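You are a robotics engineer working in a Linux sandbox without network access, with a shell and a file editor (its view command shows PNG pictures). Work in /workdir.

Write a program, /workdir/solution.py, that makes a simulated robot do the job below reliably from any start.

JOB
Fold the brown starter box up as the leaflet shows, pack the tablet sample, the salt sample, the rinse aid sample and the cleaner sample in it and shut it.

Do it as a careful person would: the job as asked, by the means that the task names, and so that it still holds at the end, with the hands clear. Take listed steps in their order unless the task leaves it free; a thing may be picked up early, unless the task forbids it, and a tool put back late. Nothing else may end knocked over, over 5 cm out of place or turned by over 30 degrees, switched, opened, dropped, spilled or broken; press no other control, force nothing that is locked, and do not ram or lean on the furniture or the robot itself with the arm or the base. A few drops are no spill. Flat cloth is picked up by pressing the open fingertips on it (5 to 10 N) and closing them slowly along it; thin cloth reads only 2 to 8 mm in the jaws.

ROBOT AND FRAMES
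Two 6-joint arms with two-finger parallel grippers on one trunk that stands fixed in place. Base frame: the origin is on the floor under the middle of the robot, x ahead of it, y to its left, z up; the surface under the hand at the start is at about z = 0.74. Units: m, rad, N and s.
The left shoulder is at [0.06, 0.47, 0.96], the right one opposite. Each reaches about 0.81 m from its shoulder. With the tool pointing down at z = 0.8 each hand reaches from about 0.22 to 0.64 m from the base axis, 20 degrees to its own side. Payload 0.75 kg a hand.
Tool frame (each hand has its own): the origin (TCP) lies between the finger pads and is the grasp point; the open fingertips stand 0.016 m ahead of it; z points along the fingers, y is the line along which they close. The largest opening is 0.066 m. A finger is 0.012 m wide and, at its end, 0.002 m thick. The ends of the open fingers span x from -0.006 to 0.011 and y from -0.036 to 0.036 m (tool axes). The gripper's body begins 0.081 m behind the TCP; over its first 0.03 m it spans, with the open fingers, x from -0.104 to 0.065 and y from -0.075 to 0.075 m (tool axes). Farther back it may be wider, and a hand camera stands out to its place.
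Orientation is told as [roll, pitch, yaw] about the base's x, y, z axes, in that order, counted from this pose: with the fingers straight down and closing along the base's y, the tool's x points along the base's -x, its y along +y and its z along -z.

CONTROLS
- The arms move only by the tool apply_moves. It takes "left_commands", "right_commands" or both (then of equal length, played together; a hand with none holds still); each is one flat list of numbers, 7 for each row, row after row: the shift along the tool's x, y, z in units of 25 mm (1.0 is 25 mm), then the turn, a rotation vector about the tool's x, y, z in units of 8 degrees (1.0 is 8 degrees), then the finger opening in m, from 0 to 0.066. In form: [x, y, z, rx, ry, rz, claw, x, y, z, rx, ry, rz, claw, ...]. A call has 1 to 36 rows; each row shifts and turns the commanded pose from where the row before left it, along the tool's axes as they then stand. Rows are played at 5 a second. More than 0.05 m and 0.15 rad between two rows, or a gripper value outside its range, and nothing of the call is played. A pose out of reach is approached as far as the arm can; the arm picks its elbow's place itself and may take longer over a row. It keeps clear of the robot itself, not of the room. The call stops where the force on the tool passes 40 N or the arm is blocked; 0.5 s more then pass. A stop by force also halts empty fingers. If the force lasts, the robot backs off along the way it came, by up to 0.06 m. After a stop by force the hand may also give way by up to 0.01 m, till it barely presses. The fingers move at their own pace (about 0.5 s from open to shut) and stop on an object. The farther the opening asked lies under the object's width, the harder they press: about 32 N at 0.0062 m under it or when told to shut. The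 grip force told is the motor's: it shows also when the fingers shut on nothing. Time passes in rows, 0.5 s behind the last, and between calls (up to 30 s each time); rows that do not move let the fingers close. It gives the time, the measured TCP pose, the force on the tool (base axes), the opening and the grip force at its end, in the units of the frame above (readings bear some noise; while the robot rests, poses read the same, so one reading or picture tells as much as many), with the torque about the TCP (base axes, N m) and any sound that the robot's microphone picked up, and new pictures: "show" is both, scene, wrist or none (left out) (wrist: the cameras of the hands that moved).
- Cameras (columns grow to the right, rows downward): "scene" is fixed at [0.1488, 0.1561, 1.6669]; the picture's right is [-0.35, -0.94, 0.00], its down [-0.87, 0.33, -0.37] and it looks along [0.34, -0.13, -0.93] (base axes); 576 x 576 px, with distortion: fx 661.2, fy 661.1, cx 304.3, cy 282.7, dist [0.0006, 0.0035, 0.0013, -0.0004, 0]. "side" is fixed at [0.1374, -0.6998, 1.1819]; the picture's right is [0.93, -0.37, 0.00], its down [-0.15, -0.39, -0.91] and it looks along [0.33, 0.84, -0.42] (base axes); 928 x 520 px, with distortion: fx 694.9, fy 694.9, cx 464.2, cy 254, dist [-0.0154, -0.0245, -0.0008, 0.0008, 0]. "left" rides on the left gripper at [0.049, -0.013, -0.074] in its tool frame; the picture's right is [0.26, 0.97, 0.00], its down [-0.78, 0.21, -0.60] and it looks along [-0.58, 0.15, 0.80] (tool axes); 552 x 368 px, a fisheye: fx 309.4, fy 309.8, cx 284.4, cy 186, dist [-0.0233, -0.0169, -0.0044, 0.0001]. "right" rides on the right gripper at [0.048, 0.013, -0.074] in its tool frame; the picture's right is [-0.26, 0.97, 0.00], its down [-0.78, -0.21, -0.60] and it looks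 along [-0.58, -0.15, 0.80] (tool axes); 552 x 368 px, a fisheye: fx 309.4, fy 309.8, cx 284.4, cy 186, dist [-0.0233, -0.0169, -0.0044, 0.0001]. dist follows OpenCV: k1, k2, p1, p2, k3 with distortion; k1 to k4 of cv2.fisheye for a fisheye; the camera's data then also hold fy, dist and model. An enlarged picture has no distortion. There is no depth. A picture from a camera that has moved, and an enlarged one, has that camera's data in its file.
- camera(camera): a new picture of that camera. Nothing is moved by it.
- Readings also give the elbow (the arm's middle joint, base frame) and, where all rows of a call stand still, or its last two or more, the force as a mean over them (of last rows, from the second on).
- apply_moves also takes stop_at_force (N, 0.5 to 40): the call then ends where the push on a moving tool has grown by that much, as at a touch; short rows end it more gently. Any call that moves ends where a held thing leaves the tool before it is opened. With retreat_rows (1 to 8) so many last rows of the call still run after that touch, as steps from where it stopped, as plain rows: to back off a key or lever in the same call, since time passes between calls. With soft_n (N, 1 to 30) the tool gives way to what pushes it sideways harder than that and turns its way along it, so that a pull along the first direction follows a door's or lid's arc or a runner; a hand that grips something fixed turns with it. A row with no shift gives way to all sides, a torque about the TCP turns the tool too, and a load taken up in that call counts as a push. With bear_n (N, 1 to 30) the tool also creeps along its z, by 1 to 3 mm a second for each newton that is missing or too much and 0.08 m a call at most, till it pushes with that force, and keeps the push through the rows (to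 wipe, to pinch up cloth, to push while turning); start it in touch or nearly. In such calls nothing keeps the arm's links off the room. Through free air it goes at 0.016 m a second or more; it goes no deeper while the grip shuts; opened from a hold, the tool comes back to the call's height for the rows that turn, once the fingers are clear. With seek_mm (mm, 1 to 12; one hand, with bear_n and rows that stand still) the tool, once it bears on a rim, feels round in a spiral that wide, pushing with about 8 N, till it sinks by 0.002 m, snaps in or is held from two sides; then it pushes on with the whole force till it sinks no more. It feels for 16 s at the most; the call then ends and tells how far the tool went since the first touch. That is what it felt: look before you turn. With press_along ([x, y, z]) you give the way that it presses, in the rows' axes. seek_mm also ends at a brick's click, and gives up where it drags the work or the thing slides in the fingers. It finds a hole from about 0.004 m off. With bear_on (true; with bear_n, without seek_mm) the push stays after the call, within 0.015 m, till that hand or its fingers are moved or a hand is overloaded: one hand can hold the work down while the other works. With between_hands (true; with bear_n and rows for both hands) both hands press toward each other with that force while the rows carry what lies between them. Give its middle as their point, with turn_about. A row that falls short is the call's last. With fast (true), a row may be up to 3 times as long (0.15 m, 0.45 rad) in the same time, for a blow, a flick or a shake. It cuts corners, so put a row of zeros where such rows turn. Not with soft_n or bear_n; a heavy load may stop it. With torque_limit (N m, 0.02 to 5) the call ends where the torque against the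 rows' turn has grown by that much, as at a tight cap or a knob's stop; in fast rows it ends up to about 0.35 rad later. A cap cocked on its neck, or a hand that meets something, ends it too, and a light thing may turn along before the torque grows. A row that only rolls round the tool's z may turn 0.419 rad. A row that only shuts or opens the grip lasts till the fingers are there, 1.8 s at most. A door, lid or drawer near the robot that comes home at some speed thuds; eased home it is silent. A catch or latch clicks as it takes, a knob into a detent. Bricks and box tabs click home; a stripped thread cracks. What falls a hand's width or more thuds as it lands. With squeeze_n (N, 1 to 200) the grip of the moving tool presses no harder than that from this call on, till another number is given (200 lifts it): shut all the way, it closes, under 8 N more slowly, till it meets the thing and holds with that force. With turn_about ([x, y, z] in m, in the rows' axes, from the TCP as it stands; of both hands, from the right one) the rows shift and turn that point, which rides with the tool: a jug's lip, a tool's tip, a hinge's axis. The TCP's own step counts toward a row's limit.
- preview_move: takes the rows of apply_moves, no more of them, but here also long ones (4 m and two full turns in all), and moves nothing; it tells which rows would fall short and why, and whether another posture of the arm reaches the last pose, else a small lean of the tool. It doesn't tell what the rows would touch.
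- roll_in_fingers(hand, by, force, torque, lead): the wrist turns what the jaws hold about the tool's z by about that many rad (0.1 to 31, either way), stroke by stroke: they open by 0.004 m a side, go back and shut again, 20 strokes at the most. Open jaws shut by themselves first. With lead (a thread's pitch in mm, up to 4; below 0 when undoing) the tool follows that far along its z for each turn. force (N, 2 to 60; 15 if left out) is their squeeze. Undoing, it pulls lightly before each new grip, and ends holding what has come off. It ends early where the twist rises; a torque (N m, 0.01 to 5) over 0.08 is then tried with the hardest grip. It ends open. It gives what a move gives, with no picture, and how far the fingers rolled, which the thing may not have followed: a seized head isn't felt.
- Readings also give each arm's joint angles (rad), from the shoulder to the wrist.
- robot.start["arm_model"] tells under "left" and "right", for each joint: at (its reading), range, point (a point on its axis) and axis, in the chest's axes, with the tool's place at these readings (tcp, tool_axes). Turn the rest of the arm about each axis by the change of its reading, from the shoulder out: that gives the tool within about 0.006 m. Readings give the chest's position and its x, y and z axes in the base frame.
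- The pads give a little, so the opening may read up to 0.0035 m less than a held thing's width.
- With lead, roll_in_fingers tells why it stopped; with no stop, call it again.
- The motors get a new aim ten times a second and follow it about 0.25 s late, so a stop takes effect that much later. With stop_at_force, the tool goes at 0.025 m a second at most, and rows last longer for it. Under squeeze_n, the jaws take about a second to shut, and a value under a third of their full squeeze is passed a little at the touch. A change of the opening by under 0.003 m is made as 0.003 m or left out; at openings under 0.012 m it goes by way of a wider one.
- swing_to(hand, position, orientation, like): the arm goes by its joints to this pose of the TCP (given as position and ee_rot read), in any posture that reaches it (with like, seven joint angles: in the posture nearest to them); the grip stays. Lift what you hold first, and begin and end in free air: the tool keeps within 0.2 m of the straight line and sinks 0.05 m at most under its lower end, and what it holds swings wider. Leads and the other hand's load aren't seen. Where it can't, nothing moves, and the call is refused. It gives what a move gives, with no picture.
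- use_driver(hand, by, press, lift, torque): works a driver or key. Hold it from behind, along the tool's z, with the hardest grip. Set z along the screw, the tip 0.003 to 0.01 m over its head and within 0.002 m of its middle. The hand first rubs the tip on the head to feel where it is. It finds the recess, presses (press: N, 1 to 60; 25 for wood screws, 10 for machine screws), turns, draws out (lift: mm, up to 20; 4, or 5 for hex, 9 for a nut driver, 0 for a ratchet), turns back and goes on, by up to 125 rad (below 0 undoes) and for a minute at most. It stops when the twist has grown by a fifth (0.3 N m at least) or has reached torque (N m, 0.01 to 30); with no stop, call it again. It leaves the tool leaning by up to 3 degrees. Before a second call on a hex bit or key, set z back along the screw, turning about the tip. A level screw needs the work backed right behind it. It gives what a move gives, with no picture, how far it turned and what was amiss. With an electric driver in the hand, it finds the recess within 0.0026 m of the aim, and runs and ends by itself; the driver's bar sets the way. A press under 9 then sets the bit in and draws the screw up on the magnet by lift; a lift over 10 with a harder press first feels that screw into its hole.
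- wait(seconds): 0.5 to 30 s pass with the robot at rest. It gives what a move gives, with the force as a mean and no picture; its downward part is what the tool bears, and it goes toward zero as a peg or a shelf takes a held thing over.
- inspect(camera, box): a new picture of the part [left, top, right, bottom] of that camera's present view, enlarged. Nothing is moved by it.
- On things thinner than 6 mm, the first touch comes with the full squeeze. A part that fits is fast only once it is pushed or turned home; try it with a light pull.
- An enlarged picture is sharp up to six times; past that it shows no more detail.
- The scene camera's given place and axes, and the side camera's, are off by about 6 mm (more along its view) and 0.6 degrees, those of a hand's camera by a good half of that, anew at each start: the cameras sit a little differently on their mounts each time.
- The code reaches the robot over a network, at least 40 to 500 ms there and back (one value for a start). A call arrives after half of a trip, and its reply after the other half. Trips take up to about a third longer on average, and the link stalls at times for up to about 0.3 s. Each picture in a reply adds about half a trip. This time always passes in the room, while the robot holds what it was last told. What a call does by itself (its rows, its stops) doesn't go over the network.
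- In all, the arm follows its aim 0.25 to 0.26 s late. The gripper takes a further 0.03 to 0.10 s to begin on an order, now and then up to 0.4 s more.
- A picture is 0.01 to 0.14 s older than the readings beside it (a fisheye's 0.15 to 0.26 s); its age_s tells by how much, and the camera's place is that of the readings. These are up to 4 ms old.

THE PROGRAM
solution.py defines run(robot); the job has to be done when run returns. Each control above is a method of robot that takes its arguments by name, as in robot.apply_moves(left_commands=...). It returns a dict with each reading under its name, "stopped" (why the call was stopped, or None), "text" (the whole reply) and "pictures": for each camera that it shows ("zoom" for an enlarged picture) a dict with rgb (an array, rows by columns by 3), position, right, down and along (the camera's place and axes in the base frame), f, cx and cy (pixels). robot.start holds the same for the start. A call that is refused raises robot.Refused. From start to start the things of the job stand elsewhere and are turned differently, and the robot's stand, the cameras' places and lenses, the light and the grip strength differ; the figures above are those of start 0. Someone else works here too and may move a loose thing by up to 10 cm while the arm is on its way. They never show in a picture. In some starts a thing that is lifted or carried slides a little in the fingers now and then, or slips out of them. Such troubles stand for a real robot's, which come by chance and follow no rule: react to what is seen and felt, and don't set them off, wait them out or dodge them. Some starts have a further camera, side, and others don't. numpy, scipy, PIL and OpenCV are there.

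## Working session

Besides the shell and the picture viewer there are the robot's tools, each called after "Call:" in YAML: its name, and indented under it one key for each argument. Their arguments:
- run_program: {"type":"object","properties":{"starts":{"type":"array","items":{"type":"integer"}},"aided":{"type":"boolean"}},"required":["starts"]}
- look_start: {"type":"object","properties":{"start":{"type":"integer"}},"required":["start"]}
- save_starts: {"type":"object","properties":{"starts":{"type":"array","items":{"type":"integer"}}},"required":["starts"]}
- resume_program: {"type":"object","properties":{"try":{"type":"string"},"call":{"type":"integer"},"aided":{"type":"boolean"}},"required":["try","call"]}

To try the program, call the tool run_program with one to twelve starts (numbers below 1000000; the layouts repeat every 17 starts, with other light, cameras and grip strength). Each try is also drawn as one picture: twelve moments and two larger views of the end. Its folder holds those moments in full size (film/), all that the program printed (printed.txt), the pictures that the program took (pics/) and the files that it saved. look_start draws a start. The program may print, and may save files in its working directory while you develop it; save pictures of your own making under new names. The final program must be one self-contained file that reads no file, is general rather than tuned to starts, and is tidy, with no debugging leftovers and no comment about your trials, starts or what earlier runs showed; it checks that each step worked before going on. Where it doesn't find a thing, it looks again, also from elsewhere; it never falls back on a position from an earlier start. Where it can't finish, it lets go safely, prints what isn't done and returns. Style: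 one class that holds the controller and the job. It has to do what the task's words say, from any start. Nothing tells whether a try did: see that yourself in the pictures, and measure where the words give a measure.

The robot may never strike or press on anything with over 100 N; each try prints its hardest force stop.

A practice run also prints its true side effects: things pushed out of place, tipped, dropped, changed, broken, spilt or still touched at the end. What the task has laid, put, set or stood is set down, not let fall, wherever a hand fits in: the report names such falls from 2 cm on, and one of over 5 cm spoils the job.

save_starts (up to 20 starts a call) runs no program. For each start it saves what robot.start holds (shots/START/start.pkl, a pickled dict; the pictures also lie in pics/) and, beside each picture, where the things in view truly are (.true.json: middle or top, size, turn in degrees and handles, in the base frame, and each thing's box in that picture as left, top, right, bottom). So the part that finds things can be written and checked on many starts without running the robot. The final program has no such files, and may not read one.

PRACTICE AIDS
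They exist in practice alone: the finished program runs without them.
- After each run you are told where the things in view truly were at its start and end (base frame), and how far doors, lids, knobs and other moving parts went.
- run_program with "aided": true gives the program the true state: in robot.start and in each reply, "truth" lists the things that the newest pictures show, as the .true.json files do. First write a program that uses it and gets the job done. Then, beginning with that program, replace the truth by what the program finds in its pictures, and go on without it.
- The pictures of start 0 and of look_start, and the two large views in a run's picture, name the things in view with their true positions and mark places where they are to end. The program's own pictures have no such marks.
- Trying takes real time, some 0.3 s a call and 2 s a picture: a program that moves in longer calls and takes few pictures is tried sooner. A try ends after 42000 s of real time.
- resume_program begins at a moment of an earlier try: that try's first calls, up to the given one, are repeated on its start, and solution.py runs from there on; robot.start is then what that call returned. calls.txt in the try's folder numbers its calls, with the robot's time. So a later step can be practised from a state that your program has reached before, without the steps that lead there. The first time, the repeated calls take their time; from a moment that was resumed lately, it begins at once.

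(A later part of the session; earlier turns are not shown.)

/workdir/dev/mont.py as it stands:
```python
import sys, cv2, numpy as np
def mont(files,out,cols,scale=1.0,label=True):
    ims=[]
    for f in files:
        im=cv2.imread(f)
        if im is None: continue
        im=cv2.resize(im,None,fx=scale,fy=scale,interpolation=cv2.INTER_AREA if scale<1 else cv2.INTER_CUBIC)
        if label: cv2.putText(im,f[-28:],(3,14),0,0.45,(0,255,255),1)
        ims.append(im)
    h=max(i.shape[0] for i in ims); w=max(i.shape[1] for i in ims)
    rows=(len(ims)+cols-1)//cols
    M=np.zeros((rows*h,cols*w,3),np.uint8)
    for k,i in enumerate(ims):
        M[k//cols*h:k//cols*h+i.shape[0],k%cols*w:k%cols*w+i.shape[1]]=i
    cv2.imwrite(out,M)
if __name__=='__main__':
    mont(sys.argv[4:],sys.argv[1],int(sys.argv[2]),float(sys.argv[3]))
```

View /workdir/view/a.png

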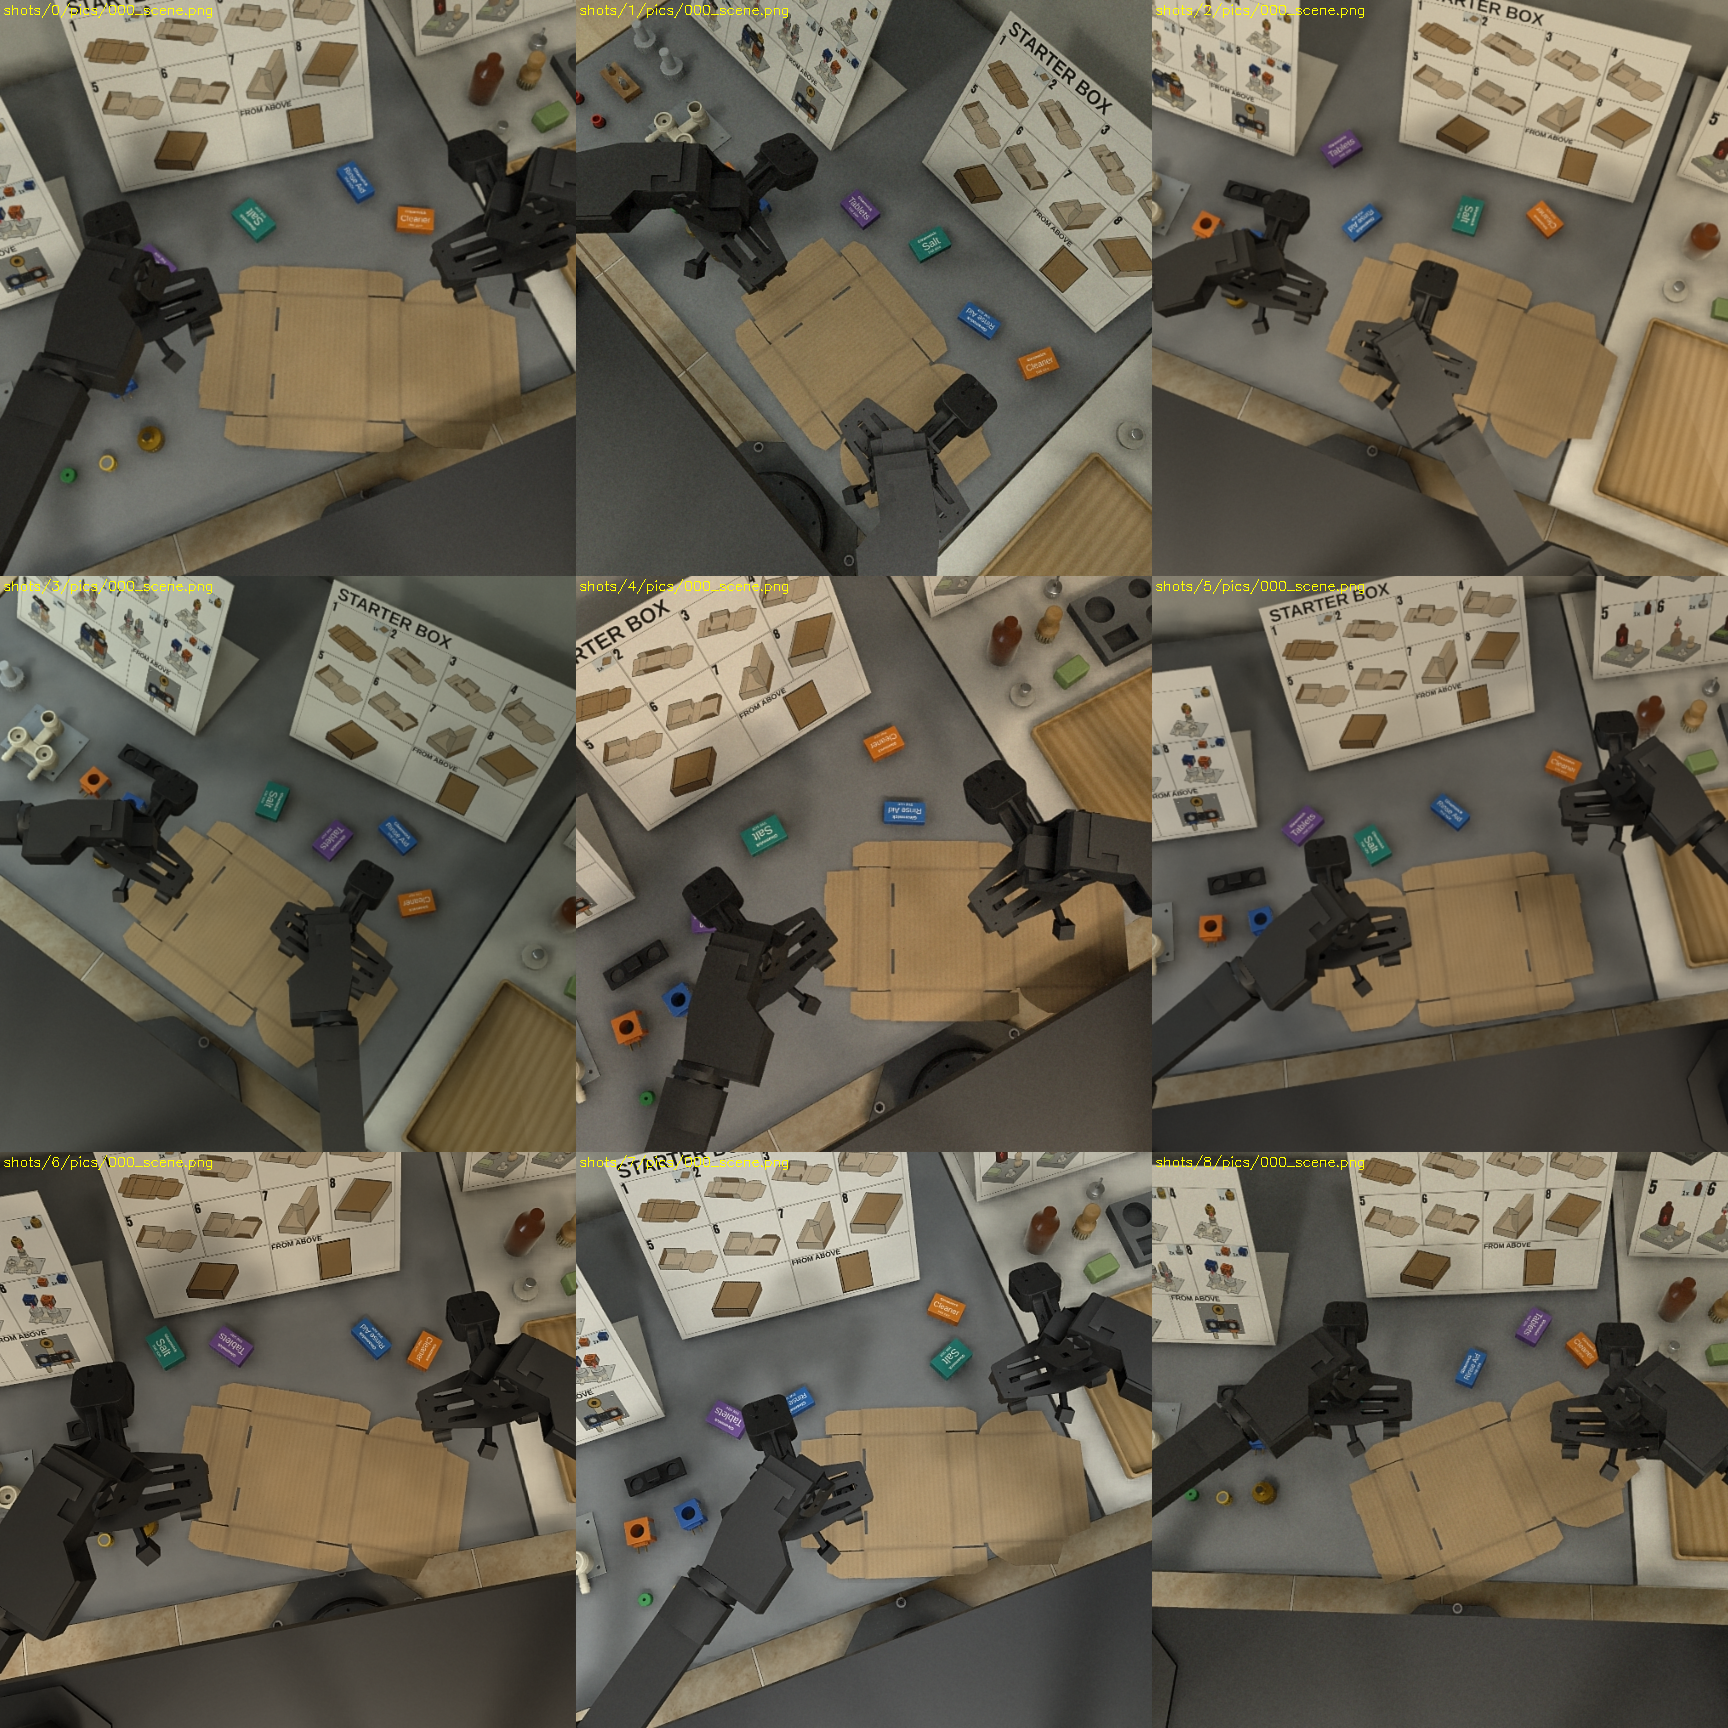

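View /workdir/view/b.png

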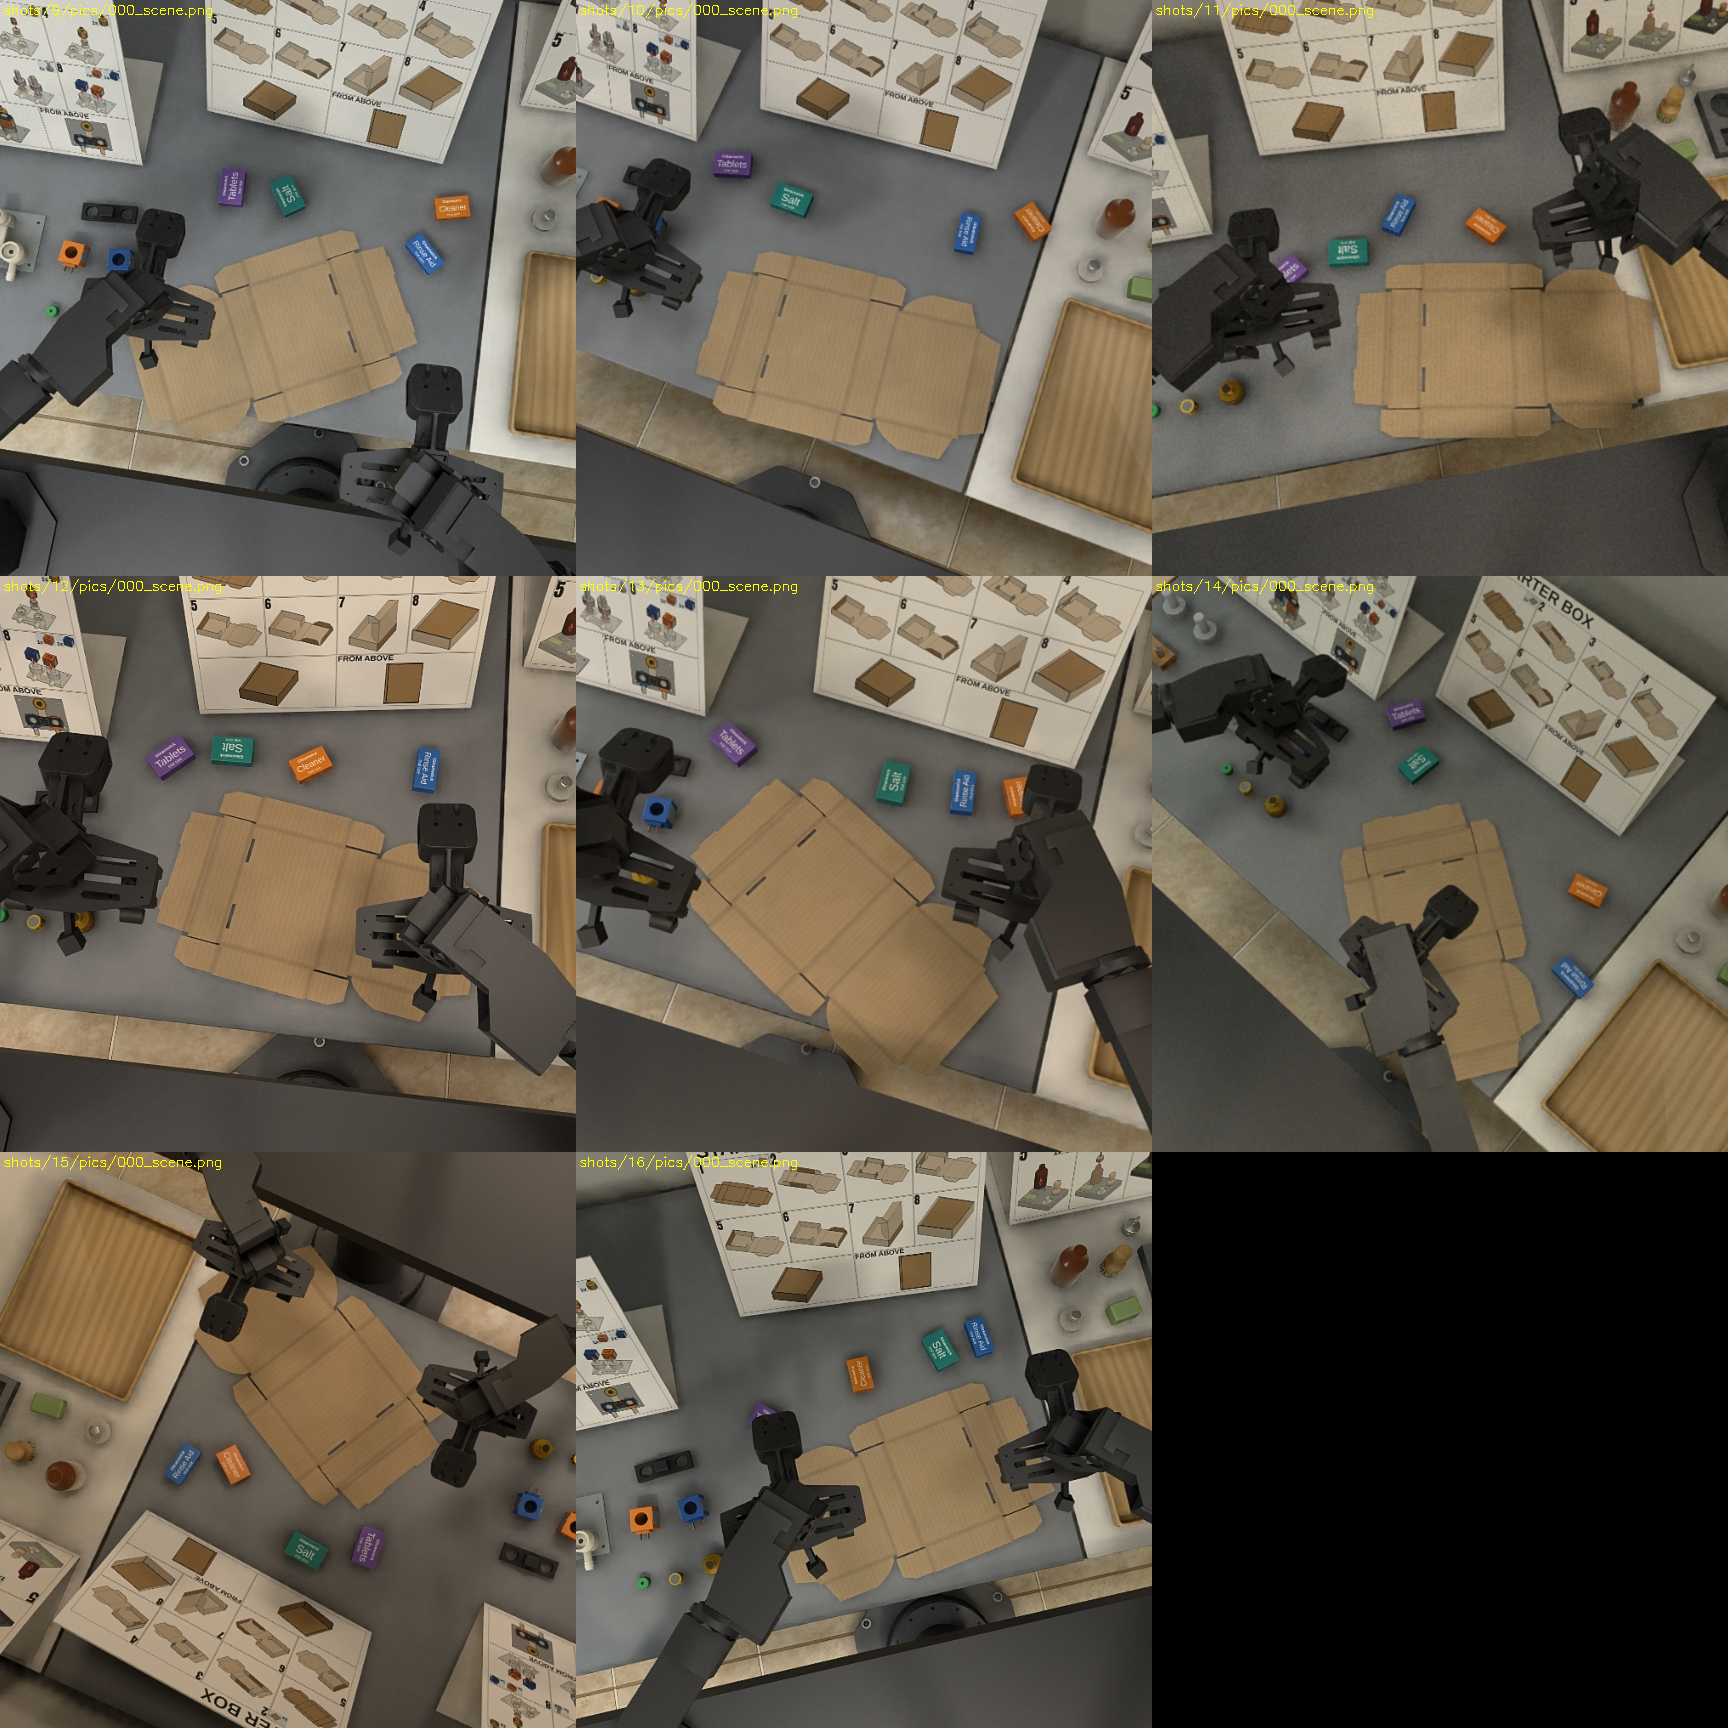

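```bash
cd /workdir; cat > solution.py <<'E'
import numpy as np, json
def run(robot):
    print(dir(robot))
    for b in ([240,0,400,140],[380,20,540,180],[240,80,400,200]):
        r=robot.inspect(camera='scene',box=b)
        print({k:v for k,v in r['pictures']['zoom'].items() if k!='rgb'}, r['pictures']['zoom']['rgb'].shape)
    print(r['text'])
    r=robot.swing_to(hand='right',position=[0.3,-0.55,1.0],orientation=[0,0,0])
    print(r['text'])
    r=robot.swing_to(hand='left',position=[0.3,0.5,1.0],orientation=[0,0,0])
    r=robot.camera(camera='scene')
    for t in r['truth'] if isinstance(r['truth'],list) else r['truth']['things']: print(t)
    r=robot.inspect(camera='scene',box=[170,220,480,480])
    r=robot.inspect(camera='side',box=[550,30,928,350])
    r=robot.camera(camera='side')
    r=robot.inspect(camera='side',box=[250,200,650,500])
E
```

```text
(no output)
```

Call:
run_program:
  starts: [2]
  aided: true

```text
start 2: the program ran to its end; ended at 6 s after 10 calls; force stops 0; side effects: none; picture: runs/002_start2/film.png
truly, at the start (base frame, m): brown starter box middle [0.418, -0.124, 0.741], turned -179.0 degrees; tablet sample middle [0.667, 0.157, 0.749], turned -34.0 degrees; brown starter box inside top [0.418, -0.126, 0.743], turned -179.0 degrees; salt sample middle [0.63, -0.095, 0.749], turned -176.0 degrees; rinse aid sample middle [0.554, 0.07, 0.749], turned 153.0 degrees; cleaner sample middle [0.67, -0.219, 0.749], turned 61.0 degrees; brown starter box inner wall middle [0.416, 0.021, 0.741], turned to 0.0 degrees (shut 90.0, open 0.0); brown starter box wall top middle [0.416, -0.004, 0.741], turned to -0.0 degrees (shut 90.0, open 0.0); brown starter box right front ear middle [0.302, -0.029, 0.741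], turned to -0.0 degrees (shut 90.0, open 0.0); brass hose adapter middle [0.358, 0.212, 0.759], turned -90.0 degrees; brown starter box front wall middle [0.416, -0.03, 0.741], turned to -0.0 degrees (shut 90.0, open 0.0); brown starter box right side middle [0.304, -0.126, 0.741], turned to 0.0 degrees (shut 90.0, open 0.0); brown starter box right back ear middle [0.305, -0.22, 0.741], turned to 0.0 degrees (shut 90.0, open 0.0); blue coil middle [0.446, 0.229, 0.755], turned -83.0 degrees; brown starter box back wall middle [0.419, -0.219, 0.741], turned to -0.0 degrees (shut 90.0, open 0.0); yellow strainer middle [0.348, 0.275, 0.75], turned -90.0 degrees
truly, at the end (base frame, m): brown starter box middle [0.418, -0.124, 0.741], turned -179.0 degrees; tablet sample middle [0.667, 0.157, 0.749], turned -34.0 degrees; brown starter box inside top [0.418, -0.126, 0.743], turned -179.0 degrees; salt sample middle [0.63, -0.095, 0.749], turned -176.0 degrees; rinse aid sample middle [0.554, 0.07, 0.749], turned 153.0 degrees; cleaner sample middle [0.67, -0.219, 0.749], turned 61.0 degrees; bamboo tray middle [0.423, -0.563, 0.751], turned -90.0 degrees; steel plunger middle [0.433, 0.588, 0.765], turned -90.0 degrees; inlet valve body middle [0.452, 0.44, 0.765], turned -90.0 degrees; plunger block middle [0.433, 0.61, 0.748], turned -90.0 degrees; green flow restrictor middle [0.353, 0.33, 0.746], turned -90.0 degrees; brown starter box lid flap middle [0.422, -0.392, 0.741], turned to 0.0 degrees (shut 90.0, open 0.0); yellow strainer middle [0.348, 0.275, 0.75], turned -90.0 degrees; orange coil middle [0.446, 0.311, 0.755], turned -95.0 degrees; brown starter box right lid wing middle [0.317, -0.312, 0.741], turned to 0.0 degrees (shut 90.0, open 0.0); brown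 starter box lid middle [0.421, -0.308, 0.741], turned to 0.0 degrees (shut 90.0, open 0.0)
truly, parts that move: brown starter box inner wall turns from 90 (shut) to 0 (open) degrees: 0 at the start, 0 to 0 on the way, 0 at the end; brown starter box wall top turns from 90 (shut) to 0 (open) degrees: -0 at the start, -0 to -0 on the way, -0 at the end; brown starter box right front ear turns from 90 (shut) to 0 (open) degrees: -0 at the start, -0 to -0 on the way, -0 at the end; brown starter box front wall turns from 90 (shut) to 0 (open) degrees: -0 at the start, -0 to -0 on the way, -0 at the end; brown starter box right side turns from 90 (shut) to 0 (open) degrees: 0 at the start, 0 to 0 on the way, 0 at the end; brown starter box right back ear turns from 90 (shut) to 0 (open) degrees: 0 at the start, 0 to 0 on the way, 0 at the end; brown starter box back wall turns from 90 (shut) to 0 (open) degrees: -0 at the start, -0 to -0 on the way, -0 at the end; brown starter box lid flap turns from 90 (shut) to 0 (open) degrees: 0 at the start, 0 to 0 on the way, 0 at the end
0], [0.0, 0.0, 1.0]]
{'name': 'brown starter box', 'centre': [0.418, -0.124, 0.741], 'size': [0.183, 0.143, 0.003], 'yaw': -179.0, 'tilt': 0, 'foot_top_z': [0.74, 0.743]}
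{'name': 'tablet sample', 'centre': [0.667, 0.157, 0.749], 'size': [0.062, 0.04, 0.018], 'yaw': -34.0, 'tilt': 0, 'foot_top_z': [0.74, 0.758]}
{'name': 'brown starter box inside', 'top': [0.418, -0.126, 0.743], 'size': [0.156, 0.106], 'yaw': -179.0}
{'name': 'salt sample', 'centre': [0.63, -0.095, 0.749], 'size': [0.062, 0.04, 0.018], 'yaw': -176.0, 'tilt': 0, 'foot_top_z': [0.74, 0.758]}
{'name': 'rinse aid sample', 'centre': [0.554, 0.07, 0.749], 'size': [0.064, 0.032, 0.018], 'yaw': 153.0, 'tilt': 0, 'foot_top_z': [0.74, 0.758]}
{'name': 'cleaner sample', 'centre': [0.67, -0.219, 0.749], 'size': [0.056, 0.036, 0.018], 'yaw': 61.0, 'tilt': 0, 'foot_top_z': [0.74, 0.758]}
{'name': 'bamboo tray', 'centre': [0.423, -0.563, 0.751], 'size': [0.25, 0.3, 0.022], 'yaw': -90.0, 'tilt': 0, 'foot_top_z': [0.74, 0.762]}
{'name': 'steel plunger', 'centre': [0.433, 0.588, 0.765], 'size': [0.012, 0.012, 0.04], 'yaw': -90.0, 'tilt': 0, 'foot_top_z': [0.745, 0.785]}
{'name': 'inlet valve body', 'centre': [0.452, 0.44, 0.765], 'size': [0.124, 0.121, 0.05], 'yaw': -90.0, 'tilt': 0, 'foot_top_z': [0.74, 0.79]}
{'name': 'plunger block', 'centre': [0.433, 0.61, 0.748], 'size': [0.08, 0.036, 0.016], 'yaw': -90.0, 'tilt': 0, 'foot_top_z': [0.74, 0.756]}
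{'name': 'green flow restrictor', 'centre': [0.353, 0.33, 0.746], 'size': [0.019, 0.019, 0.013], 'yaw': -90.0, 'tilt': 0, 'foot_top_z': [0.74, 0.753]}
{'name': 'brown starter box lid flap', 'centre': [0.422, -0.392, 0.741], 'handles': [[0.422, -0.403, 0.741]], 'moves': 'turns', 'axis': [-1.0, -0.02, 0.0], 'pivot': [0.422, -0.374, 0.741], 'now': 0.0, 'shut_open': [90.0, 0.0]}
{'name': 'yellow strainer', 'centre': [0.348, 0.275, 0.75], 'size': [0.019, 0.019, 0.02], 'yaw': -90.0, 'tilt': 0, 'foot_top_z': [0.74, 0.76]}
{'name': 'orange coil', 'centre': [0.446, 0.311, 0.755], 'size': [0.036, 0.051, 0.03], 'yaw': -95.0, 'tilt': 0, 'foot_top_z': [0.74, 0.77]}
{'name': 'brown starter box right lid wing', 'centre': [0.317, -0.312, 0.741], 'handles': [[0.305, -0.322, 0.741]], 'moves': 'turns', 'axis': [-0.02, 1.0, 0.0], 'pivot': [0.334, -0.309, 0.741], 'now': 0.0, 'shut_open': [90.0, 0.0]}
{'name': 'brown starter box lid', 'centre': [0.421, -0.308, 0.741], 'moves': 'turns', 'axis': [-1.0, -0.02, 0.0], 'pivot': [0.42, -0.241, 0.741], 'now': 0.0, 'shut_open': [90.0, 0.0]}
```

```bash
cd /workdir; ls -R runs/002_start2; cat runs/002_start2/calls.txt; head -40 runs/002_start2/printed.txt | cut -c1-500
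```

```text
runs/002_start2:
calls.txt
film
film.png
pics
printed.txt
solution.py

runs/002_start2/film:
00_0s.png
01_0s.png
02_5s.png
03_5s.png
04_5s.png
05_5s.png
06_5s.png
07_5s.png
08_5s.png
09_5s.png
10_6s.png
11_6s.png

runs/002_start2/pics:
000_left.json
000_left.png
000_right.json
000_right.png
000_scene.json
000_scene.png
000_side.json
000_side.png
001_zoom.json
001_zoom.png
002_zoom.json
002_zoom.png
003_zoom.json
003_zoom.png
007_scene.json
007_scene.png
008_zoom.json
008_zoom.png
009_zoom.json
009_zoom.png
010_side.json
010_side.png
011_zoom.json
011_zoom.png
1 0.1 s inspect
2 0.4 s inspect
3 0.6 s inspect
4 2.9 s swing_to
5 5.1 s swing_to
6 5.2 s camera
7 5.5 s inspect
8 5.7 s inspect
9 6.0 s camera
10 6.3 s inspect
['Refused', '__class__', '__delattr__', '__dict__', '__dir__', '__doc__', '__eq__', '__firstlineno__', '__format__', '__ge__', '__getattr__', '__getattribute__', '__getstate__', '__gt__', '__hash__', '__init__', '__init_subclass__', '__le__', '__lt__', '__module__', '__ne__', '__new__', '__reduce__', '__reduce_ex__', '__repr__', '__setattr__', '__sizeof__', '__static_attributes__', '__str__', '__subclasshook__', '__weakref__', '_answer', '_n', 'start']
{'position': array([ 0.1988, -0.2623,  2.0537]), 'right': array([ 0.3607, -0.9327,  0.    ]), 'down': array([-0.903 , -0.3493, -0.2501]), 'along': array([ 0.2333,  0.0902, -0.9682]), 'f': 2909.2, 'cx': 231.2, 'cy': 1053.9, 'age_s': 0.113} (576, 576, 3)
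{'position': array([ 0.1988, -0.2623,  2.0537]), 'right': array([ 0.3607, -0.9327,  0.    ]), 'down': array([-0.903 , -0.3493, -0.2501]), 'along': array([ 0.2333,  0.0902, -0.9682]), 'f': 2904.6, 'cx': -271.8, 'cy': 944.9, 'age_s': 0.085} (576, 576, 3)
{'position': array([ 0.1988, -0.2623,  2.0537]), 'right': array([ 0.3607, -0.9327,  0.    ]), 'down': array([-0.903 , -0.3493, -0.2501]), 'along': array([ 0.2333,  0.0902, -0.9682]), 'f': 2910.7, 'cx': 231.3, 'cy': 801.9, 'age_s': 0.077} (576, 576, 3)
3.60 times; it has an f, cx and cy of its own
time: 2.9
left_position: [0.346, 0.0655, 1.0018]
left_ee_rot: [0.011, 0.009, -0.005]
left_contact_force: [5.6, -6.4, 3.2]
left_wrist_torque: [0.21, 0.25, 0.0]
left_width: 0.0661
left_grip_force: 0.1
left_joint angles: [0.955, 0.51, 0.0, 1.033, 0.002, 1.613, 0.948]
left_elbow: [0.175, 0.3079, 1.1928]
right_position: [0.3, -0.5489, 0.9959]
right_ee_rot: [0.003, 0.019, 0.002]
right_contact_force: [8.5, -2.5, 2.6]
right_wrist_torque: [0.12, 0.24, -0.03]
right_width: 0.0661
right_grip_force: 0.1
right_joint angles: [-0.316, -0.312, 0.0, 2.112, -0.002, 1.361, -0.318]
right_elbow: [0.0262, -0.459, 1.2638]
chest position: [-0.0, 0.0, 0.96]
chest axes: [[1.0, -0.0001, 0.0], [0.0001, 1.0, 0.0], [0.0, 0.0, 1.0]]
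{'name': 'brown starter box', 'centre': [0.418, -0.124, 0.741], 'size': [0.183, 0.143, 0.003], 'yaw': -179.0, 'tilt': 0, 'foot_top_z': [0.74, 0.743]}
{'name': 'tablet sample', 'centre': [0.667, 0.157, 0.749], 'size': [0.062, 0.04, 0.018], 'yaw': -34.0, 'tilt': 0, 'foot_top_z': [0.74, 0.758]}
{'name': 'brown starter box inside', 'top': [0.418, -0.126, 0.743], 'size': [0.156, 0.106], 'yaw': -179.0}
{'name': 'salt sample', 'centre': [0.63, -0.095, 0.749], 'size': [0.062, 0.04, 0.018], 'yaw': -176.0, 'tilt': 0, 'foot_top_z': [0.74, 0.758]}
{'name': 'rinse aid sample', 'centre': [0.554, 0.07, 0.749], 'size': [0.064, 0.032, 0.018], 'yaw': 153.0, 'tilt': 0, 'foot_top_z': [0.74, 0.758]}
{'name': 'cleaner sample', 'centre': [0.67, -0.219, 0.749], 'size': [0.056, 0.036, 0.018], 'yaw': 61.0, 'tilt': 0, 'foot_top_z': [0.74, 0.758]}
{'name': 'bamboo tray', 'centre': [0.423, -0.563, 0.751], 'size': [0.25, 0.3, 0.022], 'yaw': -90.0, 'tilt': 0, 'foot_top_z': [0.74, 0.762]}
{'name': 'steel plunger', 'centre': [0.433, 0.588, 0.765], 'size': [0.012, 0.012, 0.04], 'yaw': -90.0, 'tilt': 0, 'foot_top_z': [0.745, 0.785]}
{'name': 'inlet valve body', 'centre': [0.452, 0.44, 0.765], 'size': [0.124, 0.121, 0.05], 'yaw': -90.0, 'tilt': 0, 'foot_top_z': [0.74, 0.79]}
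{'name': 'plunger block', 'centre': [0.433, 0.61, 0.748], 'size': [0.08, 0.036, 0.016], 'yaw': -90.0, 'tilt': 0, 'foot_top_z': [0.74, 0.756]}
{'name': 'green flow restrictor', 'centre': [0.353, 0.33, 0.746], 'size': [0.019, 0.019, 0.013], 'yaw': -90.0, 'tilt': 0, 'foot_top_z': [0.74, 0.753]}
{'name': 'brown starter box lid flap', 'centre': [0.422, -0.392, 0.741], 'handles': [[0.422, -0.403, 0.741]], 'moves': 'turns', 'axis': [-1.0, -0.02, 0.0], 'pivot': [0.422, -0.374, 0.741], 'now': 0.0, 'shut_open': [90.0, 0.0]}
{'name': 'yellow strainer', 'centre': [0.348, 0.275, 0.75], 'size': [0.019, 0.019, 0.02], 'yaw': -90.0, 'tilt': 0, 'foot_top_z': [0.74, 0.76]}
{'name': 'orange coil', 'centre': [0.446, 0.311, 0.755], 'size': [0.036, 0.051, 0.03], 'yaw': -95.0, 'tilt': 0, 'foot_top_z': [0.74, 0.77]}
{'name': 'brown starter box right lid wing', 'centre': [0.317, -0.312, 0.741], 'handles': [[0.305, -0.322, 0.741]], 'moves': 'turns', 'axis': [-0.02, 1.0, 0.0], 'pivot': [0.334, -0.309, 0.741], 'now': 0.0, 'shut_open': [90.0, 0.0]}
{'name': 'brown starter box lid', 'centre': [0.421, -0.308, 0.741], 'moves': 'turns', 'axis': [-1.0, -0.02, 0.0], 'pivot': [0.42, -0.241, 0.741], 'now': 0.0, 'shut_open': [90.0, 0.0]}
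```

```bash
cd /workdir; R=runs/002_start2/pics; python3 dev/mont.py view/a.png 3 1 $R/001_zoom.png $R/002_zoom.png $R/003_zoom.png; python3 dev/mont.py view/b.png 1 2 $R/008_zoom.png;  python3 dev/mont.py view/c.png 2 1 $R/009_zoom.png $R/011_zoom.png
```

```text
(no output)
```

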